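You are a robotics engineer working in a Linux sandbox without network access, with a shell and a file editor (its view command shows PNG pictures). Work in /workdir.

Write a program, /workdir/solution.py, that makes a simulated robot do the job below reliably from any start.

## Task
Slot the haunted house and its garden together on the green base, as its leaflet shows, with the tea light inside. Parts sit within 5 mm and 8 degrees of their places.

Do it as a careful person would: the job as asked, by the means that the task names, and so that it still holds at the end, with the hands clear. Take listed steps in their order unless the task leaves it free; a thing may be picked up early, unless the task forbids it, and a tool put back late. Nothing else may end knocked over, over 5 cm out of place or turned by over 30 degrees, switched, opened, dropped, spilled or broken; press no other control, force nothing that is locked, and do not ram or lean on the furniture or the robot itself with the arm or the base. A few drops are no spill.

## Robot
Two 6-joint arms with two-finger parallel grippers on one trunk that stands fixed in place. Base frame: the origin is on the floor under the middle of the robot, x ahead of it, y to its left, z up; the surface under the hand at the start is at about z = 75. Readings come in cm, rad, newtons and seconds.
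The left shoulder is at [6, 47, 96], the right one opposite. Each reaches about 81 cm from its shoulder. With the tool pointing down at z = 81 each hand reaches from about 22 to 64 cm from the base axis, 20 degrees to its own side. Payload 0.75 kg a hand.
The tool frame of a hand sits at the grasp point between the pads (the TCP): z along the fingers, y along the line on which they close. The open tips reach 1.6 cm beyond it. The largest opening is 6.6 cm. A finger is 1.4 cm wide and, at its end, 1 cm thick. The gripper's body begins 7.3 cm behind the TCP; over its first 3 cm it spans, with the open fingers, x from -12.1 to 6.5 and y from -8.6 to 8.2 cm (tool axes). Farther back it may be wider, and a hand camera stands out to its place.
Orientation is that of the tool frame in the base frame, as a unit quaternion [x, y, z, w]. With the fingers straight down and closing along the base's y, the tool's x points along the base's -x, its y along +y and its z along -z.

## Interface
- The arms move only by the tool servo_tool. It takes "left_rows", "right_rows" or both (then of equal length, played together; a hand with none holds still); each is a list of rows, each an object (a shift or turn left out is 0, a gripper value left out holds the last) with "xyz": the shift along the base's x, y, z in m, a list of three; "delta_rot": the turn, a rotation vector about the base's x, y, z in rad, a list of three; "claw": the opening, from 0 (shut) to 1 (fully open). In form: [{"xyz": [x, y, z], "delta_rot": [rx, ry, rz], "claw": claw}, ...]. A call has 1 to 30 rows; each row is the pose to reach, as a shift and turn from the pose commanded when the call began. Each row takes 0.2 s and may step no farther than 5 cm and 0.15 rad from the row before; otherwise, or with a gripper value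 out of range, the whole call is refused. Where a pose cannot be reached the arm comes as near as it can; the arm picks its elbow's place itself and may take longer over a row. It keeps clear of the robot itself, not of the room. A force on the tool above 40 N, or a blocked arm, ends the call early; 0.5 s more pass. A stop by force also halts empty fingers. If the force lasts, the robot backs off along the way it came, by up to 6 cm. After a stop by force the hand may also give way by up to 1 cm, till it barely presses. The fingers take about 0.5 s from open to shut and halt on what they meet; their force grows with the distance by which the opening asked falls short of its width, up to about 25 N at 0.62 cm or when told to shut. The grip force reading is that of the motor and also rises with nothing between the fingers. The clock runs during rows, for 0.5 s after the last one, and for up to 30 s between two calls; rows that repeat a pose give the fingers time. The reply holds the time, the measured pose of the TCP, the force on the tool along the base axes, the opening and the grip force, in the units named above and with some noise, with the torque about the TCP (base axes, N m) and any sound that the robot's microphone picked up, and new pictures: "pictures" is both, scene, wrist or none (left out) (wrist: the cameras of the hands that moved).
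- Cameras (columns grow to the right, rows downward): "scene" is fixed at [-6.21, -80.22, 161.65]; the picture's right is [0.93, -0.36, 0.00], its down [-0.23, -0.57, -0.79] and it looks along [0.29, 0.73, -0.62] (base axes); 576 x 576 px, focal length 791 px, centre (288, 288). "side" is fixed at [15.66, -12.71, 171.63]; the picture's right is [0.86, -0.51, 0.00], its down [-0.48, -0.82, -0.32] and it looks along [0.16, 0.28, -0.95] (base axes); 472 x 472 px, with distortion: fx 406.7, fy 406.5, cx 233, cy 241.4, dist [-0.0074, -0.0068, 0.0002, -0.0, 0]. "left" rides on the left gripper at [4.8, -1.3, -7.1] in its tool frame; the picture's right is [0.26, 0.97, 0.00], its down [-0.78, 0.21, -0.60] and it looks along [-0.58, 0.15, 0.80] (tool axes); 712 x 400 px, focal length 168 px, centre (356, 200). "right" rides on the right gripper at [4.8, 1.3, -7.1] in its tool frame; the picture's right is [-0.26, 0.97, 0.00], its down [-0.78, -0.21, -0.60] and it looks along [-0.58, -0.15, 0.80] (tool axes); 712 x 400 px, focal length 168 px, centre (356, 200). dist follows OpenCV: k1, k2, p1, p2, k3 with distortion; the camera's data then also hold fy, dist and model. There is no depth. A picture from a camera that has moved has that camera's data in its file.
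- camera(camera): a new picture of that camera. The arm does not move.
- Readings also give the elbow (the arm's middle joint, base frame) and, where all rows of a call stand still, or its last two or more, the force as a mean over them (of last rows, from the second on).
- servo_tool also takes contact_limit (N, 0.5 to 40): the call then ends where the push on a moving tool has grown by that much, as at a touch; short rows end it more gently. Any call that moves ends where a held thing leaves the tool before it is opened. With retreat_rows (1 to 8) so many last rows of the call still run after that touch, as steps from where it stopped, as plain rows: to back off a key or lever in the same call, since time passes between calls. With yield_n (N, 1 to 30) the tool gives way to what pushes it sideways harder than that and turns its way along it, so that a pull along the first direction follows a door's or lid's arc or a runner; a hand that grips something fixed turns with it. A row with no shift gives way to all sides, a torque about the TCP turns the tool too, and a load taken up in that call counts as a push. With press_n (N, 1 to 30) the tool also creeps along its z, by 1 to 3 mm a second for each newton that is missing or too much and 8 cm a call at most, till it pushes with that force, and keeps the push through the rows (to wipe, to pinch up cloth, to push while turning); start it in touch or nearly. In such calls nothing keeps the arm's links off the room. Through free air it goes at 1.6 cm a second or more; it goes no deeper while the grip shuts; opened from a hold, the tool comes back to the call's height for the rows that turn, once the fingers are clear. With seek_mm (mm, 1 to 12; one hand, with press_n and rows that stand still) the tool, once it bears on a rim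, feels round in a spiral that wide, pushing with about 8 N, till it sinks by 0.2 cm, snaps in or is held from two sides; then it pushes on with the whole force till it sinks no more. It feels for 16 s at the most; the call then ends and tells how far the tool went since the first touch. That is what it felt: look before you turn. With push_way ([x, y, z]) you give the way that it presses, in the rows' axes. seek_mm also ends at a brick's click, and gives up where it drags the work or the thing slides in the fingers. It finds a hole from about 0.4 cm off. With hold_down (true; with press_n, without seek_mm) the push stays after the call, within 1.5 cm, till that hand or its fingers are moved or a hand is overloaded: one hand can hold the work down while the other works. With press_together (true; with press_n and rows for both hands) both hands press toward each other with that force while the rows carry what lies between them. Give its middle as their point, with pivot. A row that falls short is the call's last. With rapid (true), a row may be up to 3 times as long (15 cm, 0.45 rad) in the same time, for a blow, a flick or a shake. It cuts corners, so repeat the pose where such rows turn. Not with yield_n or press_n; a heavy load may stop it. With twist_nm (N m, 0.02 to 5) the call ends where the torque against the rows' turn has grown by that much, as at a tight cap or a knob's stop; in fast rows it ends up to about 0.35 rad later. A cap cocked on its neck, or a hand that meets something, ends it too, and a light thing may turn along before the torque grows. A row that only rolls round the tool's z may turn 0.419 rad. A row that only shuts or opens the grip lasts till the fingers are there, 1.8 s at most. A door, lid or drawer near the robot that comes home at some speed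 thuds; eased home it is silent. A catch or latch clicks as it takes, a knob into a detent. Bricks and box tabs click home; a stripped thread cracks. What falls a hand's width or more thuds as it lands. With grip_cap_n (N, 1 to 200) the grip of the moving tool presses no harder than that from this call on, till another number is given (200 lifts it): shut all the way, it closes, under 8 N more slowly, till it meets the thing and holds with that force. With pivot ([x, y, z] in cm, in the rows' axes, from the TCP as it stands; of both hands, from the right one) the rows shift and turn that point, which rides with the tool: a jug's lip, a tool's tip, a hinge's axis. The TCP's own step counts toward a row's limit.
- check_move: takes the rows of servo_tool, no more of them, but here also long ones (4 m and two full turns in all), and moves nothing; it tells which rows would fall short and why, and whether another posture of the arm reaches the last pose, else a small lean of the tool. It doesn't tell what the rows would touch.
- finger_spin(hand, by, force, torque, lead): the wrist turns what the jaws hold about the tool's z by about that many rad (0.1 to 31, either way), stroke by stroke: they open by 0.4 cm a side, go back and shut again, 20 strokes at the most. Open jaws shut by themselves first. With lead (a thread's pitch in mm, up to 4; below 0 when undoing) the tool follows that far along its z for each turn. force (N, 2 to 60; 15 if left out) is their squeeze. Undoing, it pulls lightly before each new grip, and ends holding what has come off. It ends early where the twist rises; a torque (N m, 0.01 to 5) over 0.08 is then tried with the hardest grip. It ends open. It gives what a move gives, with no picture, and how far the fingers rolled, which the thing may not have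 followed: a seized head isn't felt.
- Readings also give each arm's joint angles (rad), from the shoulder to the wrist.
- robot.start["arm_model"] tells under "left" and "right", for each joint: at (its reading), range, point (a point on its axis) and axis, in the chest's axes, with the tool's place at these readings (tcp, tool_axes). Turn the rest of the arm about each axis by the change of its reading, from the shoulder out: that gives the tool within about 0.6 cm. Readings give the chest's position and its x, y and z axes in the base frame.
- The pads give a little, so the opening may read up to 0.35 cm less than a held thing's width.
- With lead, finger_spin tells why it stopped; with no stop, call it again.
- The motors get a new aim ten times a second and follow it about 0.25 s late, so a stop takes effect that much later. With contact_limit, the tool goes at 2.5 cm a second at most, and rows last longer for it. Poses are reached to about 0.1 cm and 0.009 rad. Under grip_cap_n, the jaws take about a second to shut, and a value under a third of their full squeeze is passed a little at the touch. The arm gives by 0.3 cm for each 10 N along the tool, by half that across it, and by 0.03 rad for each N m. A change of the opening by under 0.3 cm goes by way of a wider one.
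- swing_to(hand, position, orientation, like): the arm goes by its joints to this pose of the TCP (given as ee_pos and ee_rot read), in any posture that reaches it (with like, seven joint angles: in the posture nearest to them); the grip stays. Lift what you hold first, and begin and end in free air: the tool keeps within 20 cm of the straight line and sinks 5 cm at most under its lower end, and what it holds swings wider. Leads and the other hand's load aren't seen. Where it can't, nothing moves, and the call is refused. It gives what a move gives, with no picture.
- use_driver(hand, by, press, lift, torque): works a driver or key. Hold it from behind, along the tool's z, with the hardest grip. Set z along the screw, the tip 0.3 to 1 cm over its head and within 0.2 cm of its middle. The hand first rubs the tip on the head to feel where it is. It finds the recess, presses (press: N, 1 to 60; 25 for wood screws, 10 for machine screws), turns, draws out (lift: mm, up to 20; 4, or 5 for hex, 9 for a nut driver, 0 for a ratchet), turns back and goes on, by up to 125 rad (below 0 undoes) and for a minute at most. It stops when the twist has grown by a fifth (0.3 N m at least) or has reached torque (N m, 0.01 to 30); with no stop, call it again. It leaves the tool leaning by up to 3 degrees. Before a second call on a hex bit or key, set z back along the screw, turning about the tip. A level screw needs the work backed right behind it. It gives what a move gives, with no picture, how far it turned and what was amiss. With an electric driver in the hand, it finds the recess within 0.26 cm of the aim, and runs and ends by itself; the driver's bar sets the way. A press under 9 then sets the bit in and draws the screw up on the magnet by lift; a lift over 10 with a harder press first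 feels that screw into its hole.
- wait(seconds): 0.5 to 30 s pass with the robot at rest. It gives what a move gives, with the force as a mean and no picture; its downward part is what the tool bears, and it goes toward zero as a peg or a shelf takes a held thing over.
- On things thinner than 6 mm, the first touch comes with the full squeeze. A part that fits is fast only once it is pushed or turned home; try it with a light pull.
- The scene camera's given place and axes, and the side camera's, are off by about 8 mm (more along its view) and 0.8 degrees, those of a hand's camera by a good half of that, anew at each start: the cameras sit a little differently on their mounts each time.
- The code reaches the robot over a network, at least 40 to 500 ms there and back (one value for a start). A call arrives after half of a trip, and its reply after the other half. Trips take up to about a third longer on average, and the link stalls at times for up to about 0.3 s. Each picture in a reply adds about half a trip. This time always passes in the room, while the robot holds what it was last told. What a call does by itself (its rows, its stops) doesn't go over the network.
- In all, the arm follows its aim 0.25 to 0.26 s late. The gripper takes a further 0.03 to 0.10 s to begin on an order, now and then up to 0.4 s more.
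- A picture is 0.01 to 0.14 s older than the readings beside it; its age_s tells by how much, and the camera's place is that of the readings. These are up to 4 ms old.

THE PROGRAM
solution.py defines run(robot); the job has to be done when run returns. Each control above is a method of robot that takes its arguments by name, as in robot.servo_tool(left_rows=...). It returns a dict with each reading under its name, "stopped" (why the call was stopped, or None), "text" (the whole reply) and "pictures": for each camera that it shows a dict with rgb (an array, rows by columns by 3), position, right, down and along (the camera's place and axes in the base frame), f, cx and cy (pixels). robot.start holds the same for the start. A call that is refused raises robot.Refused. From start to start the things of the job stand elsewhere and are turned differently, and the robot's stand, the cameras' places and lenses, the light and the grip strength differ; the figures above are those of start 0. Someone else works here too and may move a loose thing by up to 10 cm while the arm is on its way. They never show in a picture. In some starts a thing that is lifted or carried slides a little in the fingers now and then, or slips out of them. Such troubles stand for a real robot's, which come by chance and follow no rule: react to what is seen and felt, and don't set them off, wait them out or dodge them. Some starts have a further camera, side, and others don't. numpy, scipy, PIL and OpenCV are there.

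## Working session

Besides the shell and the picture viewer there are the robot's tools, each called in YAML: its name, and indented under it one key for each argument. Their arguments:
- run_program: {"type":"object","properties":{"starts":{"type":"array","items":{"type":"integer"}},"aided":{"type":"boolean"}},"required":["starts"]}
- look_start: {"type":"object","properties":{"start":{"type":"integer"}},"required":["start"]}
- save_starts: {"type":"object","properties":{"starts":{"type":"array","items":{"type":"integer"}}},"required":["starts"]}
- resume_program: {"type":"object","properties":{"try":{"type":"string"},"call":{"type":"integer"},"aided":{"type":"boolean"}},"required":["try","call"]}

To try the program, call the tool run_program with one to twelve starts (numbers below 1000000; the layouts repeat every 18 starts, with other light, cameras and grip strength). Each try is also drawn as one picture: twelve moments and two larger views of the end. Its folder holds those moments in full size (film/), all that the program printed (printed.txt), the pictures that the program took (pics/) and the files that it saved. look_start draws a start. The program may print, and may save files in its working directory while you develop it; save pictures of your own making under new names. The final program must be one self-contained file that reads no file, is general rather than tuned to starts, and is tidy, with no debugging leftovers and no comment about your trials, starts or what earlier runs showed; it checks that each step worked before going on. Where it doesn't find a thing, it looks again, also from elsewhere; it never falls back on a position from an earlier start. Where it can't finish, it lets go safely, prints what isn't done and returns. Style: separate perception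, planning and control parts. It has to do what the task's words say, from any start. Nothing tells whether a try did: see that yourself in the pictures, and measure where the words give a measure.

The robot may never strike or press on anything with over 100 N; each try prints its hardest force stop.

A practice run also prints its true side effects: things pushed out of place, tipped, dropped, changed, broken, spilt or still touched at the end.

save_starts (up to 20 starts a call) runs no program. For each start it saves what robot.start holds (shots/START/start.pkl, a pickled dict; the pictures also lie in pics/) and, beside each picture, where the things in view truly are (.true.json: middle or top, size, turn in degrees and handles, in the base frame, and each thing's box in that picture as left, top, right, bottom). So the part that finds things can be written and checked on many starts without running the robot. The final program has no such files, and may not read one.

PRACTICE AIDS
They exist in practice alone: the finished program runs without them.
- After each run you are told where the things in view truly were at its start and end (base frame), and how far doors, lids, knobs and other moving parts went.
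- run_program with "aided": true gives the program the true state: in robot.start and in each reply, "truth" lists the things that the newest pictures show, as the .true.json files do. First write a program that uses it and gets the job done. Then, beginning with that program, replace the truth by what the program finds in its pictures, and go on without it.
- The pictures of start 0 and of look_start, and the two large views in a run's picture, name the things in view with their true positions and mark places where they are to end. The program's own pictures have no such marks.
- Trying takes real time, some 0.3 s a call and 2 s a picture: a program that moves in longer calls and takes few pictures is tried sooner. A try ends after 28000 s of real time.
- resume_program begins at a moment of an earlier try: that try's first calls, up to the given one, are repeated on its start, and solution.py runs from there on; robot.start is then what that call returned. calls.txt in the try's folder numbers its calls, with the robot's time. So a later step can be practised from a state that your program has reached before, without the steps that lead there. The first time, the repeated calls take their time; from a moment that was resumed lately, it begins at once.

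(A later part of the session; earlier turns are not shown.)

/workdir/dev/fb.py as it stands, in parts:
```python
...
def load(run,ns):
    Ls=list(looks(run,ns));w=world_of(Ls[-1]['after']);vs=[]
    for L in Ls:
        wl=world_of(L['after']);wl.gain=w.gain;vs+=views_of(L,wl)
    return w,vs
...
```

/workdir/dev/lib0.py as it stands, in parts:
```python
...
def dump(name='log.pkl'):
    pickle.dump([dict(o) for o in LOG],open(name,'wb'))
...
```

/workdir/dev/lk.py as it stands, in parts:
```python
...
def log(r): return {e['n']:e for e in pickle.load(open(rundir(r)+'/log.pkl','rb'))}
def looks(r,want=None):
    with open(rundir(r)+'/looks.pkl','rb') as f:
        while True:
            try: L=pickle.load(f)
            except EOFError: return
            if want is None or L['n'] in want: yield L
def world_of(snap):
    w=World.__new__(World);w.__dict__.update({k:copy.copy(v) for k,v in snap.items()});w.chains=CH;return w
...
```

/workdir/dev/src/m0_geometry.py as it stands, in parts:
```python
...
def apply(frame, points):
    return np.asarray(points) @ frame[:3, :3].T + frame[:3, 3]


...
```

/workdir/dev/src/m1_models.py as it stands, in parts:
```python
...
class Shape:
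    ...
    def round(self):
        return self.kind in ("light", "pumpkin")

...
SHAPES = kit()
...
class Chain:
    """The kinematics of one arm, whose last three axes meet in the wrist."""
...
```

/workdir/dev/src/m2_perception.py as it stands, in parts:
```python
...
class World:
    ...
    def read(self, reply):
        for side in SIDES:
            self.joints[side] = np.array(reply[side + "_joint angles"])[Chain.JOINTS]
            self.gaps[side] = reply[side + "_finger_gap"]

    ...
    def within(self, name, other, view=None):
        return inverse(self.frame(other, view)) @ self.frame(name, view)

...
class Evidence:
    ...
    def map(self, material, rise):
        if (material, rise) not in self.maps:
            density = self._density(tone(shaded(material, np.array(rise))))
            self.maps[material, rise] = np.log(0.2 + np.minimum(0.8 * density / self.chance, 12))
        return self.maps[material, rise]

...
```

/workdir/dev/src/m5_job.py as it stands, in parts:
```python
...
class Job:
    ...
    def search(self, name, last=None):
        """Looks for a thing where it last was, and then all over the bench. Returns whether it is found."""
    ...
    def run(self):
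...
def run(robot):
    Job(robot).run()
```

```bash
cd /workdir; f(){ sed -E 's/base \([0-9]+, [0-9.]+\) //g; s/ +/ /g; s/\[\(.*//' | cut -c1-170; }; echo "== 31"; sed -n 505,531p runs/014_start31/printed.txt | f | grep -v "row 1 (row 1"; echo "== 37"; sed -n 775,830p runs/014_start37/printed.txt | f | grep -vE "row 1 \(row 1|settle"; echo == 20; tail -12 runs/014_start20/printed.txt | f;  python3 dev/lk.py 14.32 21r,24r 2 full 1
```

```text
== 31
[564 1203s] look l: 
[566 1208s] look l: 
[566 1208s] find first pumpkin 2 True base [26.81 8.27 77.29] [ 40.46 36.55 -81.66] tilt 50 1.0s
[566 1208s] take first pumpkin left lean 24 pinch [ 0. -0.23 0.65] at [26.81 8.27 77.29] tilt 50 -> base True
[568 1213s] look l: F (42, 0.85) in base [ -5.44 -10.29 0.77] [ 41.98 35.73 -83.07] 
[569 1216s] settle 1 calls -> 0.2 [-0.01 0.02 0.05] [-0.09 -0.08 0.34]
[570 1218s] line True asked [ 0.01 0.01 -2.5 ] got [-0.05 0.08 -2.47] force [0.8, -0.5, 1.6] gap 5.13
[570 1218s] settle 0 calls -> 0.6 [-0.07 0.07 0. ] [ 0.17 -0.19 -0.25]
[571 1219s] grip -> 0.00 gap 2.6 force 32.6
[574 1223s] look l: F (58, 0.68) in base [ -5.52 -10.35 5.37] [ 40.47 36.87 -82.91] tip [ 0.32 -0.11 0.54] lean 27 True 
[574 1223s] put first pumpkin left base True [-3.9 4.2 0. ]
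[579 1239s] look r: F (16, 0.75) | l: F (53, 0.54) in base [-5.48 4.13 5.27] [ 1.18 -2.28 14.41] tip [ 0.24 -0.08 0.58] lean 25 True 
[579 1239s] settle 0 calls -> 0.7 [-0.17 0.11 0. ] [-0.87 2.41 0.59]
[582 1245s] settle 3 calls -> 0.3 [-0. -0.04 0.03] [-0.43 -0.3 1.37]
[583 1246s] look l: F (59, 0.44) in base [-3.93 3.94 1.37] [ 0.29 1.92 14.33] tip [ 0.35 -0.1 0.51] lean 27 True 
[584 1248s] settle 1 calls -> 0.8 [-0.04 0.15 -0.18] [-0.65 -1.5 0.02]
[585 1249s] dip True asked 0.89 got [-0.03 0.26 -0.57] force [-1.8, 2.3, 6.8]
[586 1250s] line True asked [ 0. 0. -0.85] got [ 0.49 0.07 -0.2 ] force [-0.6, 2.5, 20.6] gap 2.6
[587 1252s] line True asked [-0.49 -0.07 -0.85] got [ 0.19 -0. -0.11] force [2.0, 3.7, 20.5] gap 2.6
[588 1252s] look r: F (14, 0.52) | l: F (65, 0.36) in base [-3.23 4.11 0.8 ] [ 3.61 25.28 15.96] tip [ 0.43 -0.13 0.55] lean 52 True 
[588 1252s] sits -> False h 0.80 [ 1.31 25.45]
[591 1257s] look r: F (15, 0.61) | l: F (61, 0.45) in base [-3.2 4.17 1.78] [ 3.68 25.8 16.53] tip [ 0.45 -0.13 0.54] lean 52 True 
[592 1260s] TEXT left hand out of reach, approached as far as the arm can: row 4 (row 4: the arm would meet the robot's body; short by 0.5 cm and 0.105 rad)
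[593 1261s] settle 2 calls -> 2.4 [-0.35 -0.23 0.15] [ -5.8 -18.2 -0.9]
== 37
[987 1686s] dip True asked 0.80 got [-0.12 0.3 -0.79] force [-3.1, 3.2, 1.7]
[988 1688s] line True asked [ 0. 0. -0.85] got [ 0.07 -0.06 -0.81] force [0.9, -0.8, 4.1] gap 0.15
[989 1689s] line True asked [-0.07 0.06 -0.82] got [-0.05 -0.01 -0.05] force [-2.4, 3.7, 12.8] gap 0.15
[990 1690s] look r: F (61, 0.78) | l: F (47, 0.86) in base [-7.42 -7.79 0.05] [0.23 0.46 0.02] tip [-0. 2.17 1.85] lean 5 True 
[990 1690s] sits -> True h 0.05 [0.05 0.52]
[992 1692s] grip -> 1.10 gap 1.06 force 0.0
[994 1695s] look r: F (81, 0.79) | l: F (50, 0.85) in base [-7.42 -7.79 0.06] [0.15 0.55 0.11] 
[994 1695s] ===== second fence 
[994 1695s] take second fence left lean 0 pinch [0. 2.2 1.7] at [36.21 35.1 76.46] tilt 0 -> base True
[996 1701s] look l: F (68, 0.87) in base [-9.93 22.5 0.11] [0.26 0.15 8.52] 
[998 1704s] line True asked [ 0.01 -0.02 -2.02] got [-0.04 0.01 -2.11] force [-0.2, -0.7, 2.3] gap 1.9
[999 1706s] grip -> 0.00 gap 0.2 force 25.7
[1002 1710s] look l: F (47, 0.77) in base [-9.95 22.67 4.35] [0.7 1.24 7.63] tip [-0.01 2.27 1.7 ] lean 1 True 
[1002 1710s] put second fence left base True [-7.4 7.8 0. ]
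[1005 1714s] look r: F (74, 0.8) | l: F (50, 0.74) in base [-7.45 7.9 5.56] [-0.13 -0.1 0.47] tip [-0.01 2.23 1.53] lean 0 True 
[1009 1719s] look l: F (54, 0.79) in base [-7.32 7.58 1.35] [-0.58 -0.56 -0.1 ] tip [-0.01 2.24 1.59] lean 1 True 
[1013 1724s] STOP stopped in row 1 (left hand): the force on the tool changed by as much as was asked; the commanded pose now li
[1013 1724s] dip False asked 0.90 got [-0.1 0.12 -0.45] force [0.4, -0.7, 1.9]
[1014 1726s] STOP stopped in row 3 (left hand): the force on the tool changed by as much as was asked; the commanded pose now li
[1014 1726s] line False asked [ 0. 0. -0.85] got [ 0.04 0.07 -0.22] force [-1.0, 0.0, 4.9] gap 0.2
[1015 1726s] look r: F (79, 0.82) | l: F (54, 0.77) in base [-7.22 7.79 1.3 ] [-5.21 -0.91 0.6 ] tip [-0.01 2.24 1.47] lean 5 True 
[1015 1726s] sits -> False h 1.30 [1.3 5.32]
[1018 1730s] look r: F (82, 0.82) | l: F (54, 0.77) in base [-7.23 7.81 1.92] [-5.06 -0.91 0.72] tip [-0.01 2.24 1.47] lean 5 True 
[1021 1734s] STOP stopped in row 1 (left hand): the force on the tool changed by as much as was asked; the commanded pose now li
[1021 1734s] dip False asked 0.86 got [ 0. -0.01 -0.36] force [0.4, -0.4, 2.5]
[1022 1736s] line True asked [ 0. 0. -1.15] got [ 0.07 0.03 -0.4 ] force [-3.2, 3.3, 18.7] gap 0.19
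[1023 1737s] line True asked [-0.07 -0.03 -1.16] got [ 0.04 -0.05 -0.45] force [-3.2, 3.8, 18.8] gap 0.22
[1024 1738s] line True asked [-0.11 0.02 -1.16] got [ 0.08 -0.09 -0.41] force [-3.0, 2.9, 19.4] gap 0.18
[1025 1739s] line True asked [-0.19 0.11 -1.15] got [ 0.03 -0.03 -0. ] force [-4.4, 4.5, 24.9] gap 0.19
[1026 1740s] look r: F (63, 0.56) | l: F (55, 0.58) in base [-6.97 7.61 0.12] [ 1.75 0.5 -0.31] tip [-0.08 2.14 1.29] lean 3 True 
[1026 1740s] sits -> True h 0.12 [0.51 1.84]
[1028 1743s] grip -> 1.10 gap 1.09 force 0.1
[1030 1746s] look r: F (90, 0.16) | l: F (39, 0.21) in base [-7.4 7.8 0. ] [-0. 0. -0.] 
[1030 1746s] find second fence 2 False 1.7s
second fence: it did not stay where it was put
[1030 1746s] search ('second fence', array([36.86, 20.18, 77.39]))
[1032 1751s] look l: 
[1034 1755s] look l: 
[1034 1755s] find second fence 2 False 1.9s
[1036 1760s] look l: 
[1038 1763s] look l: 
[1038 1763s] find second fence 2 False 2.2s
[1040 1769s] look l: 
[1042 1772s] look l: 
[1042 1772s] find second fence 2 False 2.2s
[1044 1779s] look l: 
[1046 1783s] look l: 
[1046 1783s] find second fence 2 False 2.2s
[1048 1788s] look l: 
[1050 1792s] look l: 
[1050 1792s] find second fence 2 False 2.3s
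== 20
[592 1028s] look r: F (70, 0.75) | l: F (45, 0.77) in base [-7.47 7.83 0.08] [-0.32 -0.11 -0.31] tip [-0. 2.33 1.61] lean 0 True 
[592 1028s] sits -> True h 0.08 [0.11 0.46]
[594 1031s] grip -> 1.10 gap 1.09 force 0.1
[596 1033s] look r: F (84, 0.76) | l: F (81, 0.74) in base [-7.42 7.81 0.06] [-0.11 0.26 0.24] 
[596 1033s] review 
[598 1037s] look l: 
[598 1037s] park left
[601 1043s] look r: 
[601 1043s] park right
the arm could not make way
All parts are in their places.
[602 1048s] cpu 132.68910609800002
```

View /workdir/dev/a.png

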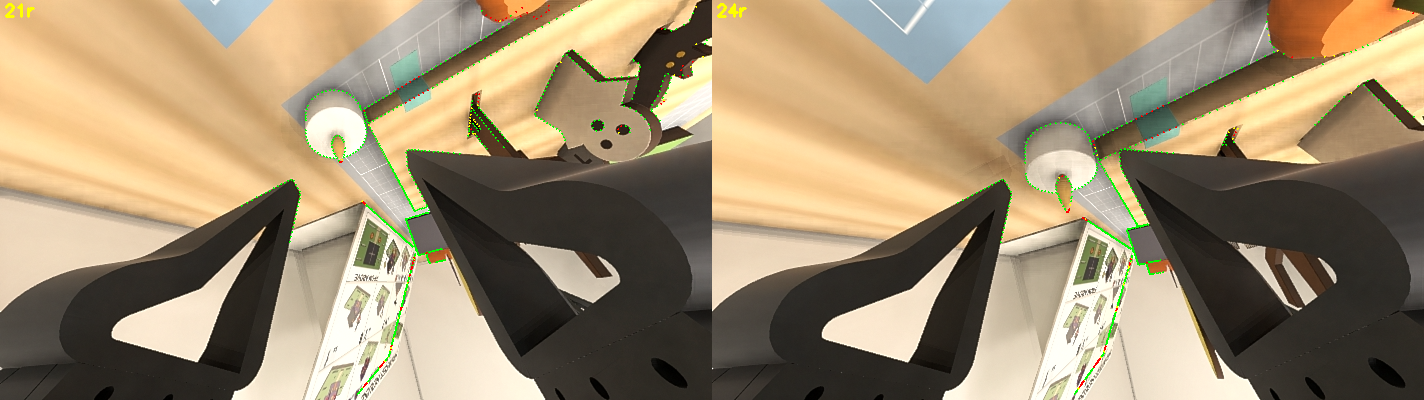

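```bash
cd /workdir; cat > dev/i1.py <<'E'
"""Insertion statistics: i1.py glob"""
import re,glob,sys,numpy as np
rows=[]
for d in sorted(sum((glob.glob(f'runs/{g}') for g in sys.argv[2:]),[])):
    name=None;cur=[];last=None
    for l in open(d+'/printed.txt'):
        m=re.search(r'\] put (.*?) (left|right) (.*?) (True|False)',l)
        if m: name=m.group(1)+(' ' if m.group(4)=='True' else '*')+m.group(2)[0];cur=[];k=0
        m=re.search(r'(dip|line) (True|False) asked (\[.*?\]|\S+) got \[(.*?)\] force \[(.*?)\]',l)
        if m and name:
            g=[float(x) for x in m.group(4).split()];f=[float(x) for x in m.group(5).split(',')]
            a=float(m.group(3).strip('[]').split()[-1]);cur.append((m.group(1)[0]+('' if m.group(2)=='True' else '!'),abs(a),-g[2],f[2]))
        if 'take' in l: name=None
        m=re.search(r'in base \[(.*?)\]',l)
        if m: last=m.group(1)
        m=re.search(r'sits -> (True|False) h (\S+) \[(.*?)\]',l)
        if m and name:
            k+=1;rows.append((d[5:].replace('_start','.'),name,k,m.group(1)=='True',float(m.group(2)),cur,last,m.group(3)));cur=[]
def show(r): print(r[0],r[1],r[2],r[3],r[4],' '.join(f"{c[0]}{c[2]:.2f}/{c[1]:.2f}({c[3]:.0f})" for c in r[5]),'|',' '.join(r[6].split()),'|',' '.join(r[7].split()))
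first=[r for r in rows if r[2]==1]
print(len(rows),'lowerings; first ok',np.mean([r[3] for r in first]),len(first))
if sys.argv[1]=='slow':
    for r in rows:
        L=[c for c in r[5] if c[0][0]=='l']
        if r[3] and L and '*' not in r[1] and 'light' not in r[1] and L[0][2]<0.45: show(r)
if sys.argv[1]=='bad':
    for r in rows:
        if not r[3]: show(r)
E
python3 dev/i1.py slow '013*' '014*'; python3 dev/i1.py bad '013*' '014*'
```

```text
451 lowerings; first ok 0.8537234042553191 376
013.18 gate r 1 True 0.02 d0.63/0.79(1) l0.39/0.85(7) l0.59/0.85(5) l0.04/0.82(10) | -7.4 0.05 0.02 | 0.05 0.81
013.23 gate r 2 True -0.01 d0.40/0.58(2) l0.37/1.15(8) l0.65/1.13(7) l-0.06/1.11(11) | -7.37 0.07 -0.01 | 0.07 2.01
013.23 second fence l 1 True 0.03 d0.35/0.41(2) l0.39/0.85(6) l0.59/0.85(8) l0.04/0.72(16) | -7.36 7.72 0.03 | 0.09 0.42
013.34 gate r 2 True 0.03 d0.60/0.81(2) l0.39/1.15(9) l0.60/1.13(9) l0.08/1.13(12) | -7.36 0.03 0.03 | 0.08 1.43
014.20 gate r 1 True -0.0 d0.51/0.72(2) l0.23/0.85(5) l0.65/0.84(2) l0.07/0.85(9) | -7.38 0.06 -0. | 0.05 0.38
014.22 gravestone l 1 True 0.03 d1.42/0.92(5) l!0.23/0.85(4) | -2.76 10.02 0.03 | 0.07 0.91
014.26 second pumpkin r 1 True 0.06 d0.44/0.76(2) l0.33/0.85(5) l0.62/0.85(5) l-0.03/0.82(12) | -3.95 -5.14 0.06 | 0.07 2.82
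014.27 ghost r 1 True 0.05 d0.34/0.52(1) l0.31/0.85(6) l0.60/0.85(5) l-0.01/0.85(9) | 1.04 -10.25 0.05 | 0.09 1.4
014.28 moon r 1 True 0.04 d0.27/0.49(1) l0.31/0.85(5) l0.52/0.85(2) l0.25/0.85(8) l0.03/0.79(10) | 6.47 -10.28 0.04 | 0.08 0.41
014.31 gate r 1 True -0.01 d0.52/0.69(2) l0.43/0.85(9) l0.05/0.85(9) | -7.39 -0.06 -0.01 | 0.08 0.99
014.32 second side wall l 1 True -0.01 d0.67/0.64(-1) l0.35/0.85(2) l0.35/0.86(1) l1.99/2.51(2) l1.88/2.51(2) l1.23/1.76(2) l0.33/0.86(2) l0.35/0.86(2) l0.20/0.86(4) l-0.00/0.80(8) | 2.97 4.06 -0.01 | 0.08 0.41
014.33 ghost r 2 True 0.01 d0.78/0.85(1) l0.15/1.15(14) l0.25/1.15(7) l0.49/1.15(12) l0.05/1.13(15) | 1.06 -10.21 0.01 | 0.14 1.12
014.33 moon r 1 True 0.04 l0.12/0.85(12) l0.30/0.85(4) l0.41/0.85(2) l0.30/0.85(6) l-0.01/0.80(10) | 6.34 -10.34 0.04 | 0.06 0.76
014.37 first pumpkin l 2 True 0.25 d0.59/0.73(3) l0.31/1.15(16) l0.02/1.13(20) | -3.83 4.18 0.25 | 0.27 1.08
014.37 second fence l 2 True 0.12 d!0.36/0.86(2) l0.40/1.15(19) l0.45/1.16(19) l0.41/1.16(19) l0.00/1.15(25) | -6.97 7.61 0.12 | 0.51 1.84
014.42 ghost r 2 True 0.0 d0.27/0.67(1) l0.42/1.15(16) l0.72/1.15(9) l0.17/1.15(16) l-0.12/1.03(17) | 1.07 -10.18 0. | 0.14 1.22
451 lowerings; first ok 0.8537234042553191 376
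013.18 tall tree*r 1 False 1.03 d0.54/0.77(2) l!-0.02/0.85(0) | -7.15 -8.07 0.03 | 1.07 1.02
013.18 tall tree*r 2 False 1.01 d0.27/0.67(1) d0.22/0.41(2) l!-0.00/0.85(1) | -7.16 -7.48 0.01 | 1.09 0.7
013.18 ghost r 1 False 1.0 d0.36/0.57(2) l0.14/0.85(8) l-0.00/0.85(10) | 1.27 -10.01 1. | 1.06 1.6
013.18 second pumpkin r 1 False 0.86 d0.13/0.58(2) d0.21/0.45(5) l-0.00/0.85(16) | -3.81 -4.95 0.86 | 0.9 0.52
013.21 door wall l 1 False 1.07 d!0.46/0.84(1) l!0.08/0.85(1) | 0.02 -0.14 1.07 | 1.1 0.29
013.21 gravestone l 1 False 0.53 d0.49/0.56(3) l!0.46/0.85(-3) | -2.83 10.02 0.53 | 0.53 1.99
013.23 first side wall l 1 False 1.01 d1.14/0.53(-1) l2.01/2.50(3) l1.92/2.50(1) l1.00/1.82(3) l-0.00/0.85(4) | 2.87 -3.93 1.01 | 1.02 0.48
013.23 gate r 1 False 0.7 d0.61/0.61(2) l0.11/0.85(8) | -7.34 0.12 0.7 | 0.71 2.05
013.25 rear wall l 1 False 1.03 d0.49/0.76(3) l0.11/0.85(15) | 6.04 -0.06 1.03 | 1.03 0.97
013.25 tall tree*r 1 False 1.16 d0.14/0.49(0) l!0.24/0.85(0) | -7.5 -7.78 0.16 | 1.16 0.88
013.25 gate r 1 False 1.07 d0.40/0.66(2) l0.01/0.85(9) | -7.17 0.35 1.07 | 1.15 1.38
013.25 first fence l 1 False 1.04 d0.26/0.58(2) l0.13/0.85(10) l0.05/0.85(14) | -7.18 -7.85 1.04 | 1.06 0.67
013.29 ghost r 1 False 0.69 d0.33/0.49(2) l0.42/0.85(6) l0.04/0.85(12) | 1.02 -10.2 0.69 | 0.69 1.94
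013.29 ghost r 2 False 1.05 d0.11/0.60(2) d0.33/0.50(1) l0.02/1.15(15) | 1.17 -10.12 1.05 | 1.08 1.11
013.29 second pumpkin r 1 False 0.84 d0.50/0.88(2) l0.06/0.85(10) | -3.69 -4.85 0.84 | 0.94 1.58
013.29 gate r 1 False 0.59 d0.18/0.55(1) l0.57/0.85(7) l0.05/0.85(12) | -7.34 0.1 0.59 | 0.6 2.08
013.29 gate r 2 False 1.05 d0.41/0.73(2) l0.15/1.15(12) l-0.11/1.14(12) | -7.1 0.58 1.05 | 1.24 0.36
013.34 door wall l 1 False 1.03 d0.39/0.66(2) l0.14/0.85(11) l0.01/0.85(13) | -0. -0.12 1.03 | 1.07 0.69
013.34 door wall l 2 False 1.02 d0.30/0.86(0) d0.27/0.56(6) l0.16/1.15(17) l-0.00/1.15(18) | 0.09 -0.29 1.02 | 1.14 1.44
013.34 door wall l 3 False 1.03 d0.48/0.80(2) l0.13/1.45(18) l0.06/1.45(20) | 0.13 -0.22 1.03 | 1.15 1.68
013.34 first side wall l 1 False 3.16 l!-0.00/0.01(1) l!-0.00/0.01(1) d!0.83/0.87(-1) l0.54/0.85(1) l3.00/2.50(2) l!-0.04/2.50(-1) | 2.79 -4.01 3.16 | 3.17 0.75
013.34 second pumpkin r 1 False 0.81 d0.38/0.75(2) l0.12/0.85(11) l-0.02/0.85(12) | -3.51 -5.14 0.81 | 0.91 2.32
013.34 second pumpkin r 2 False 0.5 d0.30/0.62(2) l0.49/1.15(10) l-0.03/1.15(13) | -3.91 -5.13 0.5 | 0.51 7.26
013.34 gate r 1 False 0.97 d0.44/0.66(1) l0.12/0.85(8) | -7.32 0.25 0.97 | 1. 1.29
014.22 door wall l 1 False 0.99 d0.34/0.59(4) l-0.00/0.85(15) | -0.31 -0.19 0.99 | 1.01 1.24
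014.22 second pumpkin r 1 False 0.76 d0.71/0.92(2) l0.01/0.85(8) | -3.68 -5.18 0.76 | 0.79 1.76
014.22 second pumpkin r 2 False 0.7 d0.36/0.65(1) l0.22/1.15(7) l-0.01/1.15(11) | -3.69 -5.04 0.7 | 0.75 1.72
014.26 first side wall l 1 False 2.71 d0.68/0.69(2) l1.04/0.85(2) l2.35/2.50(1) l!0.71/2.50(5) | 3.07 -3.99 2.71 | 2.73 8.33
014.26 ghost r 1 False 1.08 d0.32/0.57(2) l0.09/0.85(11) | 1.19 -10.12 1.08 | 1.11 1.52
014.26 ghost r 2 False 0.77 d0.57/0.83(0) l0.21/1.15(14) l0.05/1.15(18) | 1.06 -10.21 0.77 | 0.78 1.14
014.26 gate r 1 False 0.62 d0.51/0.74(2) l0.40/0.85(8) l0.02/0.85(10) | -7.37 0.11 0.62 | 0.62 1.41
014.26 gate r 2 False 0.93 d0.66/0.79(4) l-0.07/1.15(13) | -7.09 0.35 0.93 | 1.04 0.74
014.27 rear wall l 1 False 1.02 d0.37/0.58(2) l0.06/0.85(12) | 6.54 -0.2 1.02 | 1.09 0.85
014.27 bat r 1 False 1.04 d!0.94/0.68(-1) l0.34/0.85(7) l-0.04/0.83(9) | 2.7 0.16 11.87 | 1.08 1.61
014.27 gravestone l 1 False 1.05 d0.63/0.84(6) l!0.04/0.85(2) | -2.55 9.78 1.05 | 1.09 1.23
014.27 first pumpkin l 1 False 0.88 d!0.62/0.90(2) l!0.04/0.85(1) | -3.65 3.8 0.88 | 0.98 2.04
014.27 second pumpkin r 1 False 0.82 d0.13/0.80(2) d0.34/0.68(5) l0.08/0.85(13) | -3.61 -4.92 0.83 | 0.9 2.13
014.28 ghost r 1 False 1.02 d0.21/0.69(2) d0.39/0.49(3) l0.09/0.85(13) | 1.25 -10.13 1.02 | 1.06 0.79
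014.28 ghost r 2 False 0.79 d0.47/0.84(2) l0.28/1.15(14) l0.11/1.15(16) | 1.03 -10.14 0.79 | 0.8 1.18
014.28 second pumpkin r 1 False 0.16 d0.52/0.59(2) l0.62/0.85(3) l-0.04/0.85(10) | -4.24 -5.16 0.16 | 0.09 22.69
014.28 second pumpkin r 2 False 0.93 d0.03/0.75(2) d0.28/0.72(1) d-0.00/0.44(3) l-0.00/1.15(1) | -3.85 -5.15 0.93 | 0.93 1.25
014.28 second pumpkin r 3 False 0.68 d0.63/0.67(2) l-0.00/1.45(3) | -3.86 -5.27 0.68 | 0.68 0.6
014.28 second pumpkin r 4 False 0.57 d0.42/0.59(2) l0.06/1.75(2) | -3.9 -5.27 0.57 | 0.57 1.51
014.28 second pumpkin r 1 False 0.8 d0.39/0.71(2) l0.11/0.85(13) | -3.67 -4.79 0.8 | 0.92 0.29
014.30 rear wall l 1 False 1.0 d0.43/0.66(4) l0.00/0.85(15) | 6.1 0.11 1. | 1. 0.64
014.30 first side wall l 1 False 2.64 d0.85/0.82(2) l0.80/0.85(3) l2.20/2.50(4) l1.07/2.50(14) l0.29/2.25(20) l-0.00/1.96(20) | 2.93 -4.03 2.64 | 2.63 10.06
014.30 first side wall l 2 False 1.05 d0.52/0.51(2) l1.00/1.15(2) l2.35/2.50(2) l0.83/2.50(16) l0.13/2.16(19) l-0.00/2.03(20) | 2.92 -3.91 1.05 | 1.05 3.77
014.30 tall tree*r 1 False 1.02 d-0.03/0.79(2) d0.69/0.82(4) l!-0.02/0.85(0) | -7.23 -7.64 0.02 | 1.05 0.25
014.30 moon r 1 False 1.08 d!0.52/0.70(0) l0.15/0.85(9) l-0.01/0.84(9) | 6.23 -10.35 1.08 | 1.09 0.52
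014.31 bat r 1 False 0.6 d0.97/0.87(-1) l0.48/0.85(0) l0.25/0.84(2) l0.01/0.83(2) | 3.12 -0.04 11.43 | 0.61 0.28
014.31 ghost r 1 False 0.76 d0.54/0.87(2) l0.31/0.85(7) l-0.03/0.85(9) | 1.05 -10.21 0.76 | 0.77 1.93
014.31 first pumpkin l 1 False 0.8 d0.57/0.89(7) l0.20/0.85(21) l0.11/0.85(20) | -3.23 4.11 0.8 | 1.31 25.45
014.32 tall tree l 1 False 2.93 d0.55/0.64(2) l0.79/0.85(2) l1.56/2.51(11) l0.41/2.54(19) l-0.00/2.15(21) | 4.54 10.19 2.88 | 3.03 7.93
014.32 ghost r 1 False 1.06 d!-0.21/0.49(0) l0.49/0.85(11) l-0.02/0.85(12) | 1.25 -10.17 1.06 | 1.1 0.48
014.32 second pumpkin r 1 False 0.56 d0.19/0.58(1) l0.43/0.85(5) l0.06/0.85(7) | -3.64 -4.96 0.56 | 0.67 0.55
014.33 first side wall l 1 False 3.07 d0.60/0.64(2) l0.58/0.85(2) l2.23/2.50(2) l!0.85/2.50(1) | 3.45 -3.98 3.07 | 3.09 1.82
014.33 ghost r 1 False 1.01 d0.47/0.89(2) d0.23/0.42(5) l0.09/0.85(11) | 1.26 -10.21 1.01 | 1.05 0.5
014.33 first pumpkin l 1 False 0.6 d0.68/0.80(2) l0.06/0.85(3) | -3.9 4.31 0.6 | 0.61 0.76
014.33 first pumpkin l 2 False 0.68 d0.53/0.70(1) l0.04/1.15(2) | -3.83 4.07 0.68 | 0.7 1.32
014.35 tall tree l 1 False 1.28 d0.59/0.81(3) l0.71/0.85(2) l0.79/0.86(2) l1.92/2.51(8) l1.12/1.61(7) l0.06/0.87(11) | 4.14 9.99 1.23 | 1.32 7.83
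014.35 tall tree l 2 False 1.34 d0.61/0.80(2) l1.00/1.15(2) l2.13/2.50(7) l1.30/1.86(4) l0.10/1.18(10) l0.05/1.20(10) | 4.1 10.03 1.3 | 1.45 10.73
014.35 tall tree l 3 False 0.22 d0.78/0.68(2) l1.04/1.45(1) l2.32/2.53(2) l1.12/1.36(2) l0.45/1.46(10) l0.13/1.51(10) l-0.00/1.41(11) | 4.57 9.73 0.17 | 0.79 5.13
014.35 gravestone l 1 False 0.33 d0.99/0.89(1) l0.42/0.85(15) l0.31/0.85(17) l0.12/0.81(18) | -2.76 9.96 0.33 | 0.33 0.36
014.35 gravestone l 2 False -0.34 d0.59/0.87(6) l0.64/1.15(17) l0.55/1.14(18) l0.18/1.03(23) | -2.48 9.47 -0.34 | 0.66 3.54
014.35 ghost r 1 False 0.95 d0.38/0.80(1) d0.30/0.42(3) l-0.01/0.85(9) | 0.97 -10.05 0.95 | 0.97 1.51
014.37 first side wall l 1 False 2.5 d!1.17/0.65(-0) l2.24/2.50(2) l1.19/2.50(11) l0.40/2.40(17) l0.11/2.00(16) | 3.33 -4.06 2.5 | 2.48 6.29
014.37 tall tree l 1 False 2.94 d0.42/0.73(1) l1.06/0.85(2) l1.59/2.49(11) l0.47/2.47(18) l-0.00/2.00(19) | 4.56 10.28 2.89 | 3.05 7.6
014.37 tall tree l 2 False 0.36 d0.45/0.71(2) l1.23/1.15(2) l2.59/2.50(2) l1.23/1.25(5) l0.08/1.14(13) l0.05/1.19(14) | 4.18 10.31 0.32 | 0.45 3.86
014.37 tall tree l 3 False 0.41 d0.85/0.58(-0) l1.06/1.45(2) l2.10/2.53(1) l1.08/1.44(2) l0.41/1.47(11) l0.05/1.50(12) | 4.19 10.1 0.36 | 0.5 4.75
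014.37 tall tree l 4 False 0.43 d0.80/0.82(1) l1.76/1.75(2) l2.39/2.51(2) l0.77/1.76(11) l0.15/1.80(16) l0.06/1.84(15) | 4.19 10.05 0.39 | 0.67 7.44
014.37 first pumpkin l 1 False 1.27 d!-0.02/0.72(1) l0.16/0.85(14) l0.13/0.85(14) l0.08/0.84(13) | -3.51 4.2 1.27 | 1.4 17.6
014.37 second fence l 1 False 1.3 d!0.45/0.90(2) l!0.22/0.85(5) | -7.22 7.79 1.3 | 1.3 5.32
014.42 rear wall l 1 False 1.01 d0.55/0.73(5) l0.09/0.85(16) | 6.5 -0.1 1.01 | 1.06 0.68
014.42 ghost r 1 False 0.73 d0.09/0.60(2) d0.36/0.51(2) l0.21/0.85(10) l0.06/0.85(12) | 1.05 -10.15 0.73 | 0.74 1.39
014.42 moon r 1 False 1.06 d0.55/0.65(3) l-0.01/0.85(8) | 6.27 -10.28 1.06 | 1.07 0.31
014.42 gate r 1 False 1.2 d0.40/0.82(3) d!-0.02/0.42(-1) l0.06/0.85(9) | -7.23 -0.18 1.2 | 1.21 5.77
014.42 gate r 2 False 1.3 d0.21/0.60(4) l-0.01/1.15(13) | -7.26 0.1 1.3 | 1.31 1.62
014.42 gate r 3 False 0.96 d0.21/0.72(2) d-0.03/0.51(4) d-0.02/0.53(9) l0.58/1.45(14) l0.72/1.43(14) l-0.02/1.44(15) | -7.34 -0.79 0.96 | 0.79 24.95
014.42 gate r 4 False 2.6 d-0.00/1.65(4) d-0.00/1.65(4) d-0.00/1.65(4) l-0.05/1.75(6) | -7.45 0.02 2.6 | 2.6 2.57
```

```bash
cd /workdir; cat > dev/i2.py <<'E'
"""Foot offsets by readings, around the dip: i2.py run..."""
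import sys,re;sys.path.insert(0,'dev')
from lk import *
out=[]
for d in sorted(sum((glob.glob(f'/workdir/runs/{g}') for g in sys.argv[1:]),[])):
    r=os.path.basename(d).replace('_start','.');LG=log(r);ev=[];name=None
    for l in open(d+'/printed.txt'):
        m=re.match(r'\[(\d+) ',l)
        if not m: continue
        n=int(m.group(1))
        m=re.search(r'\] put (.*?) (left|right) (.*?) (True|False) \[(.*)\]',l)
        if m: name,side,fin,loc=m.group(1),m.group(2),m.group(4)=='True',np.array(m.group(5).split(),float);dips=[];lines=[]
        if ' take ' in l: name=None
        if not name: continue
        if ' look ' in l: prev,last=globals().get('last'),n
        if ' dip ' in l: dips.append(n)
        if ' line ' in l and 'asked' in l: lines.append(n)
        m=re.search(r'sits -> (True|False) h (\S+)',l)
        if m:
            if dips and lines and name not in('tea light','roof','bat') and not('side' in name) and not (name=='tall tree' and fin): ev.append(dict(name=name,side=side,loc=loc,look=prev,after=last,dips=dips,lines=lines,ok=m.group(1)=='True',h=float(m.group(2))))
            dips=[];lines=[]
    snaps={L['n']:L['after'] for L in looks(r,{e[k] for e in ev for k in('look','after')})}
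    for e in ev:
        def foot(snap,n):
            w=world_of(snaps[snap]);w.read(LG[n]);T=w.within(e['name'],'base');f=SHAPES[e['name']].foot[1]
            return apply(T,(0,0,f))-e['loc']*[1,1,0]
        e['r']=r;e['hover']=foot(e['look'],e['dips'][0]-1);e['dip']=foot(e['look'],e['dips'][-1]);e['l1']=foot(e['look'],e['lines'][0]);e['end']=foot(e['look'],e['lines'][-1]);e['seen']=foot(e['after'],e['lines'][-1])
        e['dq']=(np.array(LG[e['dips'][0]][e['side']+'_joint angles'])-np.array(LG[e['dips'][0]-1][e['side']+'_joint angles']))[Chain.JOINTS]
        e['q']=np.array(LG[e['dips'][0]][e['side']+'_joint angles'])[Chain.JOINTS]
        out.append(e)
pickle.dump(out,open('/workdir/dev/i2.pkl','wb'))
E
python3 dev/i2.py '013*' '014*'; python3 - <<'E'
import pickle,numpy as np
np.set_printoptions(precision=2,suppress=True,linewidth=200)
o=pickle.load(open('/workdir/dev/i2.pkl','rb'))
for side in('left','right'):
  for ok in(True,False):
    s=[e for e in o if e['side']==side and e['ok']==ok and e['h']<1.2]
    print(side,ok,len(s))
    for k in('hover','dip','l1','end','seen'): a=np.array([e[k] for e in s]);print('   ',k,a.mean(0),a.std(0))
for e in o:
    if not e['ok'] and e['side']=='right' and e['r'][:3]=='014': print(e['r'],e['name'][:8],e['h'],e['hover'],e['dip'],e['l1'],e['seen'])
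E
```

```text
left True 132
    hover [ 0.15 -0.12  0.48] [0.12 0.12 0.13]
    dip [-0.02  0.05 -0.11] [0.14 0.13 0.15]
    l1 [ 0.01  0.03 -0.84] [0.14 0.1  0.26]
    end [ 0.09 -0.05 -0.97] [0.15 0.14 0.29]
    seen [ 0.03  0.02 -0.92] [0.14 0.1  0.25]
left False 18
    hover [ 0.16 -0.2   0.55] [0.08 0.1  0.12]
    dip [ 0.05 -0.11  0.02] [0.16 0.12 0.11]
    l1 [ 0.2  -0.19 -0.13] [0.23 0.15 0.23]
    end [ 0.21 -0.21 -0.21] [0.25 0.17 0.38]
    seen [ 0.14 -0.14 -0.14] [0.17 0.17 0.35]
right True 118
    hover [ 0.97 -2.96  0.52] [2.47 8.49 0.23]
    dip [ 0.88 -3.1   0.02] [2.49 8.47 0.27]
    l1 [ 0.9  -3.08 -0.58] [2.49 8.46 0.49]
    end [ 0.95 -2.99 -0.73] [2.48 8.5  0.53]
    seen [ 0.91 -3.07 -0.71] [2.49 8.47 0.52]
right False 39
    hover [0.07 0.16 0.49] [0.05 0.07 0.11]
    dip [0.06 0.08 0.05] [0.12 0.14 0.14]
    l1 [ 0.11  0.22 -0.12] [0.13 0.16 0.18]
    end [ 0.12  0.25 -0.14] [0.13 0.17 0.22]
    seen [ 0.11  0.13 -0.04] [0.17 0.27 0.17]
014.22 second p 0.76 [0.11 0.16 0.71] [ 0.21 -0.05 -0.  ] [ 0.18  0.03 -0.02] [ 0.18  0.06 -0.06]
014.22 second p 0.7 [0.1  0.18 0.45] [0.08 0.18 0.09] [ 0.31  0.35 -0.12] [ 0.17  0.13 -0.11]
014.26 ghost 1.08 [0.11 0.21 0.36] [0.14 0.13 0.05] [ 0.15  0.17 -0.04] [0.2  0.2  0.12]
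014.26 ghost 0.77 [0.15 0.19 0.63] [0.04 0.15 0.06] [ 0.13  0.26 -0.16] [ 0.01  0.04 -0.19]
014.26 gate 0.62 [0.06 0.26 0.54] [-0.02  0.25  0.03] [ 0.01  0.33 -0.36] [-0.1   0.17 -0.38]
014.26 gate 0.93 [0.1  0.23 0.59] [ 0.23 -0.   -0.08] [ 0.31  0.4  -0.  ] [ 0.32  0.36 -0.07]
014.27 second p 0.82 [0.11 0.19 0.61] [0.19 0.29 0.14] [0.23 0.31 0.06] [0.27 0.25 0.01]
014.28 ghost 1.02 [0.11 0.13 0.5 ] [ 0.07 -0.03 -0.1 ] [ 0.13  0.1  -0.19] [0.22 0.13 0.02]
014.28 ghost 0.79 [0.11 0.28 0.64] [0.01 0.28 0.17] [ 0.04  0.32 -0.11] [ 0.03  0.21 -0.12]
014.28 second p 0.16 [-0.    0.1   0.39] [-0.06 -0.09 -0.13] [-0.11 -0.03 -0.76] [-0.66  0.09 -0.58]
014.28 second p 0.93 [0.01 0.13 0.54] [0.05 0.09 0.24] [0.05 0.09 0.24] [0.05 0.08 0.24]
014.28 second p 0.68 [0.05 0.17 0.46] [-0.08 -0.13 -0.17] [-0.08 -0.13 -0.17] [ 0.03 -0.06 -0.13]
014.28 second p 0.57 [0.01 0.13 0.39] [-0.1  -0.03 -0.03] [ 0.01 -0.06 -0.09] [-0.01 -0.05 -0.12]
014.28 second p 0.8 [0.   0.22 0.51] [0.01 0.28 0.13] [0.01 0.38 0.02] [ 0.18  0.38 -0.02]
014.30 tall tre 1.02 [0.09 0.19 0.59] [ 0.12  0.15 -0.07] [ 0.14  0.29 -0.05] [0.19 0.18 0.02]
014.30 moon 1.08 [0.04 0.09 0.5 ] [-0.35 -0.16 -0.03] [-0.25  0.17 -0.17] [-0.13 -0.1   0.07]
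014.31 ghost 0.76 [0.13 0.15 0.67] [0.08 0.21 0.14] [ 0.03  0.24 -0.17] [ 0.08  0.15 -0.17]
014.32 ghost 1.06 [ 0.03 -0.02  0.3 ] [ 0.09 -0.04  0.51] [0.3  0.21 0.02] [0.25 0.13 0.06]
014.32 second p 0.56 [0.08 0.13 0.38] [0.07 0.01 0.19] [ 0.06  0.13 -0.24] [ 0.25  0.25 -0.11]
014.33 ghost 1.01 [0.16 0.24 0.69] [ 0.16  0.07 -0.  ] [ 0.21  0.17 -0.09] [0.21 0.   0.  ]
014.35 ghost 0.95 [0.09 0.24 0.62] [-0.11  0.24 -0.06] [-0.03  0.34 -0.05] [0.   0.31 0.08]
014.42 ghost 0.73 [-0.01  0.12  0.41] [ 0.07  0.09 -0.04] [ 0.05  0.21 -0.25] [ 0.08  0.21 -0.18]
014.42 moon 1.06 [0.06 0.17 0.46] [-0.2  -0.05 -0.1 ] [-0.07  0.28 -0.08] [-0.05 -0.01  0.09]
014.42 gate 1.2 [0.11 0.3  0.64] [0.05 0.16 0.25] [0.18 0.32 0.2 ] [ 0.2  -0.23  0.36]
014.42 gate 1.3 [0.01 0.05 0.42] [0.04 0.04 0.21] [0.06 0.22 0.24] [0.13 0.1  0.3 ]
014.42 gate 0.96 [0.01 0.1  0.54] [0.05 0.22 0.37] [ 0.01  0.59 -0.19] [ 0.09 -1.21  0.12]
014.42 gate 2.6 [-0.18 -0.1   1.46] [-0.18 -0.1   1.46] [-0.06  0.05  1.51] [-0.09 -0.1   1.52]
```

```bash
cd /workdir; cat >> dev/i1.py <<'E'
if sys.argv[1]=='far':
    for r in rows:
        d,a=map(float,r[7].split())
        if r[3] and (d>0.24 or a>3.5 or r[4]>0.15): print(r[0],r[1],r[2],r[4],'|',' '.join(r[6].split()),'|',d,a)
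if sys.argv[1]=='force':
    F=[(c[3],c[2],c[1],r[0]) for r in rows for c in r[5] if c[0]=='l' and c[2]>0.75*c[1]]
    f=np.array([x[0] for x in F]);print('free force',np.percentile(f,[1,10,50,90,99]))
    for s in sorted({x[3] for x in F}): print(s,np.percentile([x[0] for x in F if x[3]==s],[0,50,100]).round(1),end='; ')
E
python3 dev/i1.py far '013*' '014*'; python3 dev/i1.py force '013*' '014*'; grep -c "STOP.*force on the tool changed" runs/01[34]*/printed.txt | tr '\n' ' '; cat dev/truth.py | head -30
```

```text
451 lowerings; first ok 0.8537234042553191 376
013.18 bat r 1 0.03 | 3.5 -0.01 10.85 | 0.29 0.9
013.21 roof l 1 -0.01 | 3.25 0.02 10.39 | 0.25 0.21
013.21 tall tree l 1 0.17 | 4.13 10.07 -0.02 | 0.2 2.56
013.23 second pumpkin r 1 0.06 | -4.03 -5.15 0.06 | 0.09 4.58
013.25 tall tree*r 2 -0.09 | -7.45 -8.15 -1.09 | 0.3 1.28
013.25 ghost r 1 0.19 | 1.01 -10.31 0.19 | 0.21 2.39
013.25 first pumpkin*r 1 0.19 | -2.41 -21.26 0.8 | 0.28 4.12
013.29 roof l 1 -0.04 | 3.31 0. 10.36 | 0.31 0.28
013.34 roof l 1 0.03 | 3.25 -0.01 10.43 | 0.27 0.73
014.20 bat l 1 0.16 | 3.19 0.13 10.95 | 0.17 0.71
014.22 door wall l 2 0.02 | -0.11 -0.06 0.02 | 0.26 1.92
014.22 roof l 1 0.0 | 3.24 0.04 10.4 | 0.25 0.15
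014.22 first pumpkin*l 1 0.04 | -4.45 -11.15 0.7 | 0.31 1.66
014.22 first pumpkin l 1 0.0 | -3.69 4.06 0. | 0.27 2.17
014.26 first pumpkin*r 1 0.04 | 2.28 -26.4 0.69 | 0.3 0.8
014.26 second pumpkin*r 1 0.17 | 1.21 -25.67 0.8 | 0.3 1.15
014.26 first fence l 1 0.22 | -7.39 -7.86 0.22 | 0.22 2.0
014.28 tea light*r 1 0.14 | -5.36 -10.77 0.14 | 0.25 1.57
014.28 bat r 1 -0.03 | 3.3 0.12 10.86 | 0.25 1.28
014.28 first pumpkin*r 1 0.13 | -5.4 -9.64 0.79 | 0.6 0.81
014.28 gate r 1 -0.21 | -7.36 0.28 -0.21 | 0.35 0.64
014.30 roof l 1 -0.0 | 3.34 0.06 10.4 | 0.35 0.21
014.30 tall tree*r 2 0.0 | -7.43 -7.63 -1. | 0.28 1.37
014.30 moon r 2 0.1 | 6.45 -10.27 0.1 | 0.32 2.92
014.30 first pumpkin l 1 0.02 | -3.6 4.12 0.02 | 0.31 0.4
014.30 second pumpkin l 1 0.03 | -3.65 -5.25 0.03 | 0.26 1.05
014.31 tea light*r 1 0.14 | -5.1 -10.75 0.14 | 0.44 0.86
014.31 bat l 1 -0.01 | 3.5 0.09 10.82 | 0.27 3.64
014.31 second pumpkin*r 1 0.17 | -0.25 -24.17 0.8 | 0.29 1.09
014.32 tea light*r 1 -0.46 | -5.38 -11.05 -0.46 | 0.48 0.4
014.32 tea light*r 1 0.16 | -5.42 -10.78 0.16 | 0.2 2.08
014.32 roof l 1 0.04 | 3.42 0.01 10.44 | 0.43 0.32
014.32 forked tree*r 1 -0.08 | -7.4 -8.02 -0.08 | 0.28 0.92
014.32 tall tree l 2 0.28 | 4.45 9.93 0.23 | 0.39 2.0
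014.32 first pumpkin l 1 0.01 | -3.69 4.11 0.01 | 0.25 1.3
014.33 first pumpkin*r 1 -0.01 | 1.14 -23.48 0.58 | 0.42 1.64
014.33 second pumpkin*r 1 0.09 | 1.34 -28.75 0.72 | 0.28 0.39
014.35 bat l 1 -0.01 | 3.16 0.12 10.85 | 0.02 4.2
014.35 tall tree l 4 0.26 | 4.11 10.23 0.21 | 0.38 5.02
014.35 gravestone l 3 -0.59 | -2.75 9.78 -0.59 | 0.62 2.79
014.35 first pumpkin l 1 0.05 | -3.91 4.15 0.05 | 0.2 11.07
014.37 tea light*r 1 0.29 | -5.34 -10.74 0.29 | 0.36 1.45
014.37 roof l 1 0.05 | 3.49 -0.04 10.45 | 0.5 0.56
014.37 bat r 1 -0.05 | 3.68 0. 10.83 | 0.29 1.03
014.37 bat l 1 -0.0 | 3.49 0.05 10.86 | 0.11 5.98
014.37 bat l 1 -0.02 | 3.41 0.03 10.85 | 0.14 6.07
014.37 bat l 1 0.03 | 3.46 0.06 10.89 | 0.17 7.95
014.37 tall tree l 1 0.28 | 4.53 10.08 0.24 | 0.31 0.93
014.37 first pumpkin l 2 0.25 | -3.83 4.18 0.25 | 0.27 1.08
014.37 first pumpkin*l 1 0.17 | -4.24 -11.24 0.83 | 0.56 1.87
014.37 second pumpkin r 1 0.16 | -3.79 -5.21 0.16 | 0.24 4.86
014.37 second fence l 2 0.12 | -6.97 7.61 0.12 | 0.51 1.84
014.42 roof l 1 -0.0 | 3.32 0.06 10.4 | 0.33 0.03
014.42 moon r 2 0.08 | 6.46 -10.21 0.08 | 0.35 2.81
014.42 first pumpkin*r 1 0.18 | -0.14 -28.09 0.75 | 0.21 2.07
451 lowerings; first ok 0.8537234042553191 376
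free force [ 0.6    1.1    2.1    4.98  10.896]
013.18 [ 0.8  2.  10.5]; 013.21 [ 0.8  2.3 10.9]; 013.23 [1.2 2.  6.7]; 013.25 [1.  2.6 6.5]; 013.29 [0.8 2.2 8.5]; 013.34 [0.6 2.  3.1]; 014.20 [1.  2.1 8. ]; 014.22 [ 0.2  2.3 11.2]; 014.26 [0.8 1.8 5.7]; 014.27 [ 0.5  2.4 11.6]; 014.28 [1.  2.  5.6]; 014.30 [0.7 1.6 5.5]; 014.31 [0.9 2.  7.4]; 014.32 [0.6 2.1 8.4]; 014.33 [0.9 2.2 5.3]; 014.35 [ 1.1  2.3 11.6]; 014.37 [0.4 2.  7.6]; 014.42 [ 1.2  2.4 13.8]; runs/013_start18/printed.txt:5 runs/013_start21/printed.txt:5 runs/013_start23/printed.txt:1 runs/013_start25/printed.txt:7 runs/013_start29/printed.txt:2 runs/013_start34/printed.txt:3 runs/014_start20/printed.txt:3 runs/014_start22/printed.txt:3 runs/014_start26/printed.txt:9 runs/014_start27/printed.txt:5 runs/014_start28/printed.txt:6 runs/014_start30/printed.txt:5 runs/014_start31/printed.txt:4 runs/014_start32/printed.txt:2 runs/014_start33/printed.txt:5 runs/014_start35/printed.txt:3 runs/014_start37/printed.txt:8 runs/014_start42/printed.txt:5 import json,glob,numpy as np
def truth(k):
    T={}
    for f in glob.glob(f'/workdir/shots/{k}/pics/*.true.json'):
        for t in json.load(open(f))['things']: T[(t['name'],tuple(t['centre']))]=t
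    return list(T.values())
if __name__=='__main__':
    for k in range(18):
        T=truth(k);g=lambda n:[t for t in T if n in t['name']]
        print(k,[(t['centre'][:2],t['yaw']) for t in g('lawn')],[t['centre'][:2] for t in g('rear')],[t['centre'][:2] for t in g('moon')],[(t['centre'],t['yaw'],t['tilt']) for t in g('pumpkin')])
    print(set(t['name'] for k in range(18) for t in truth(k)))
```

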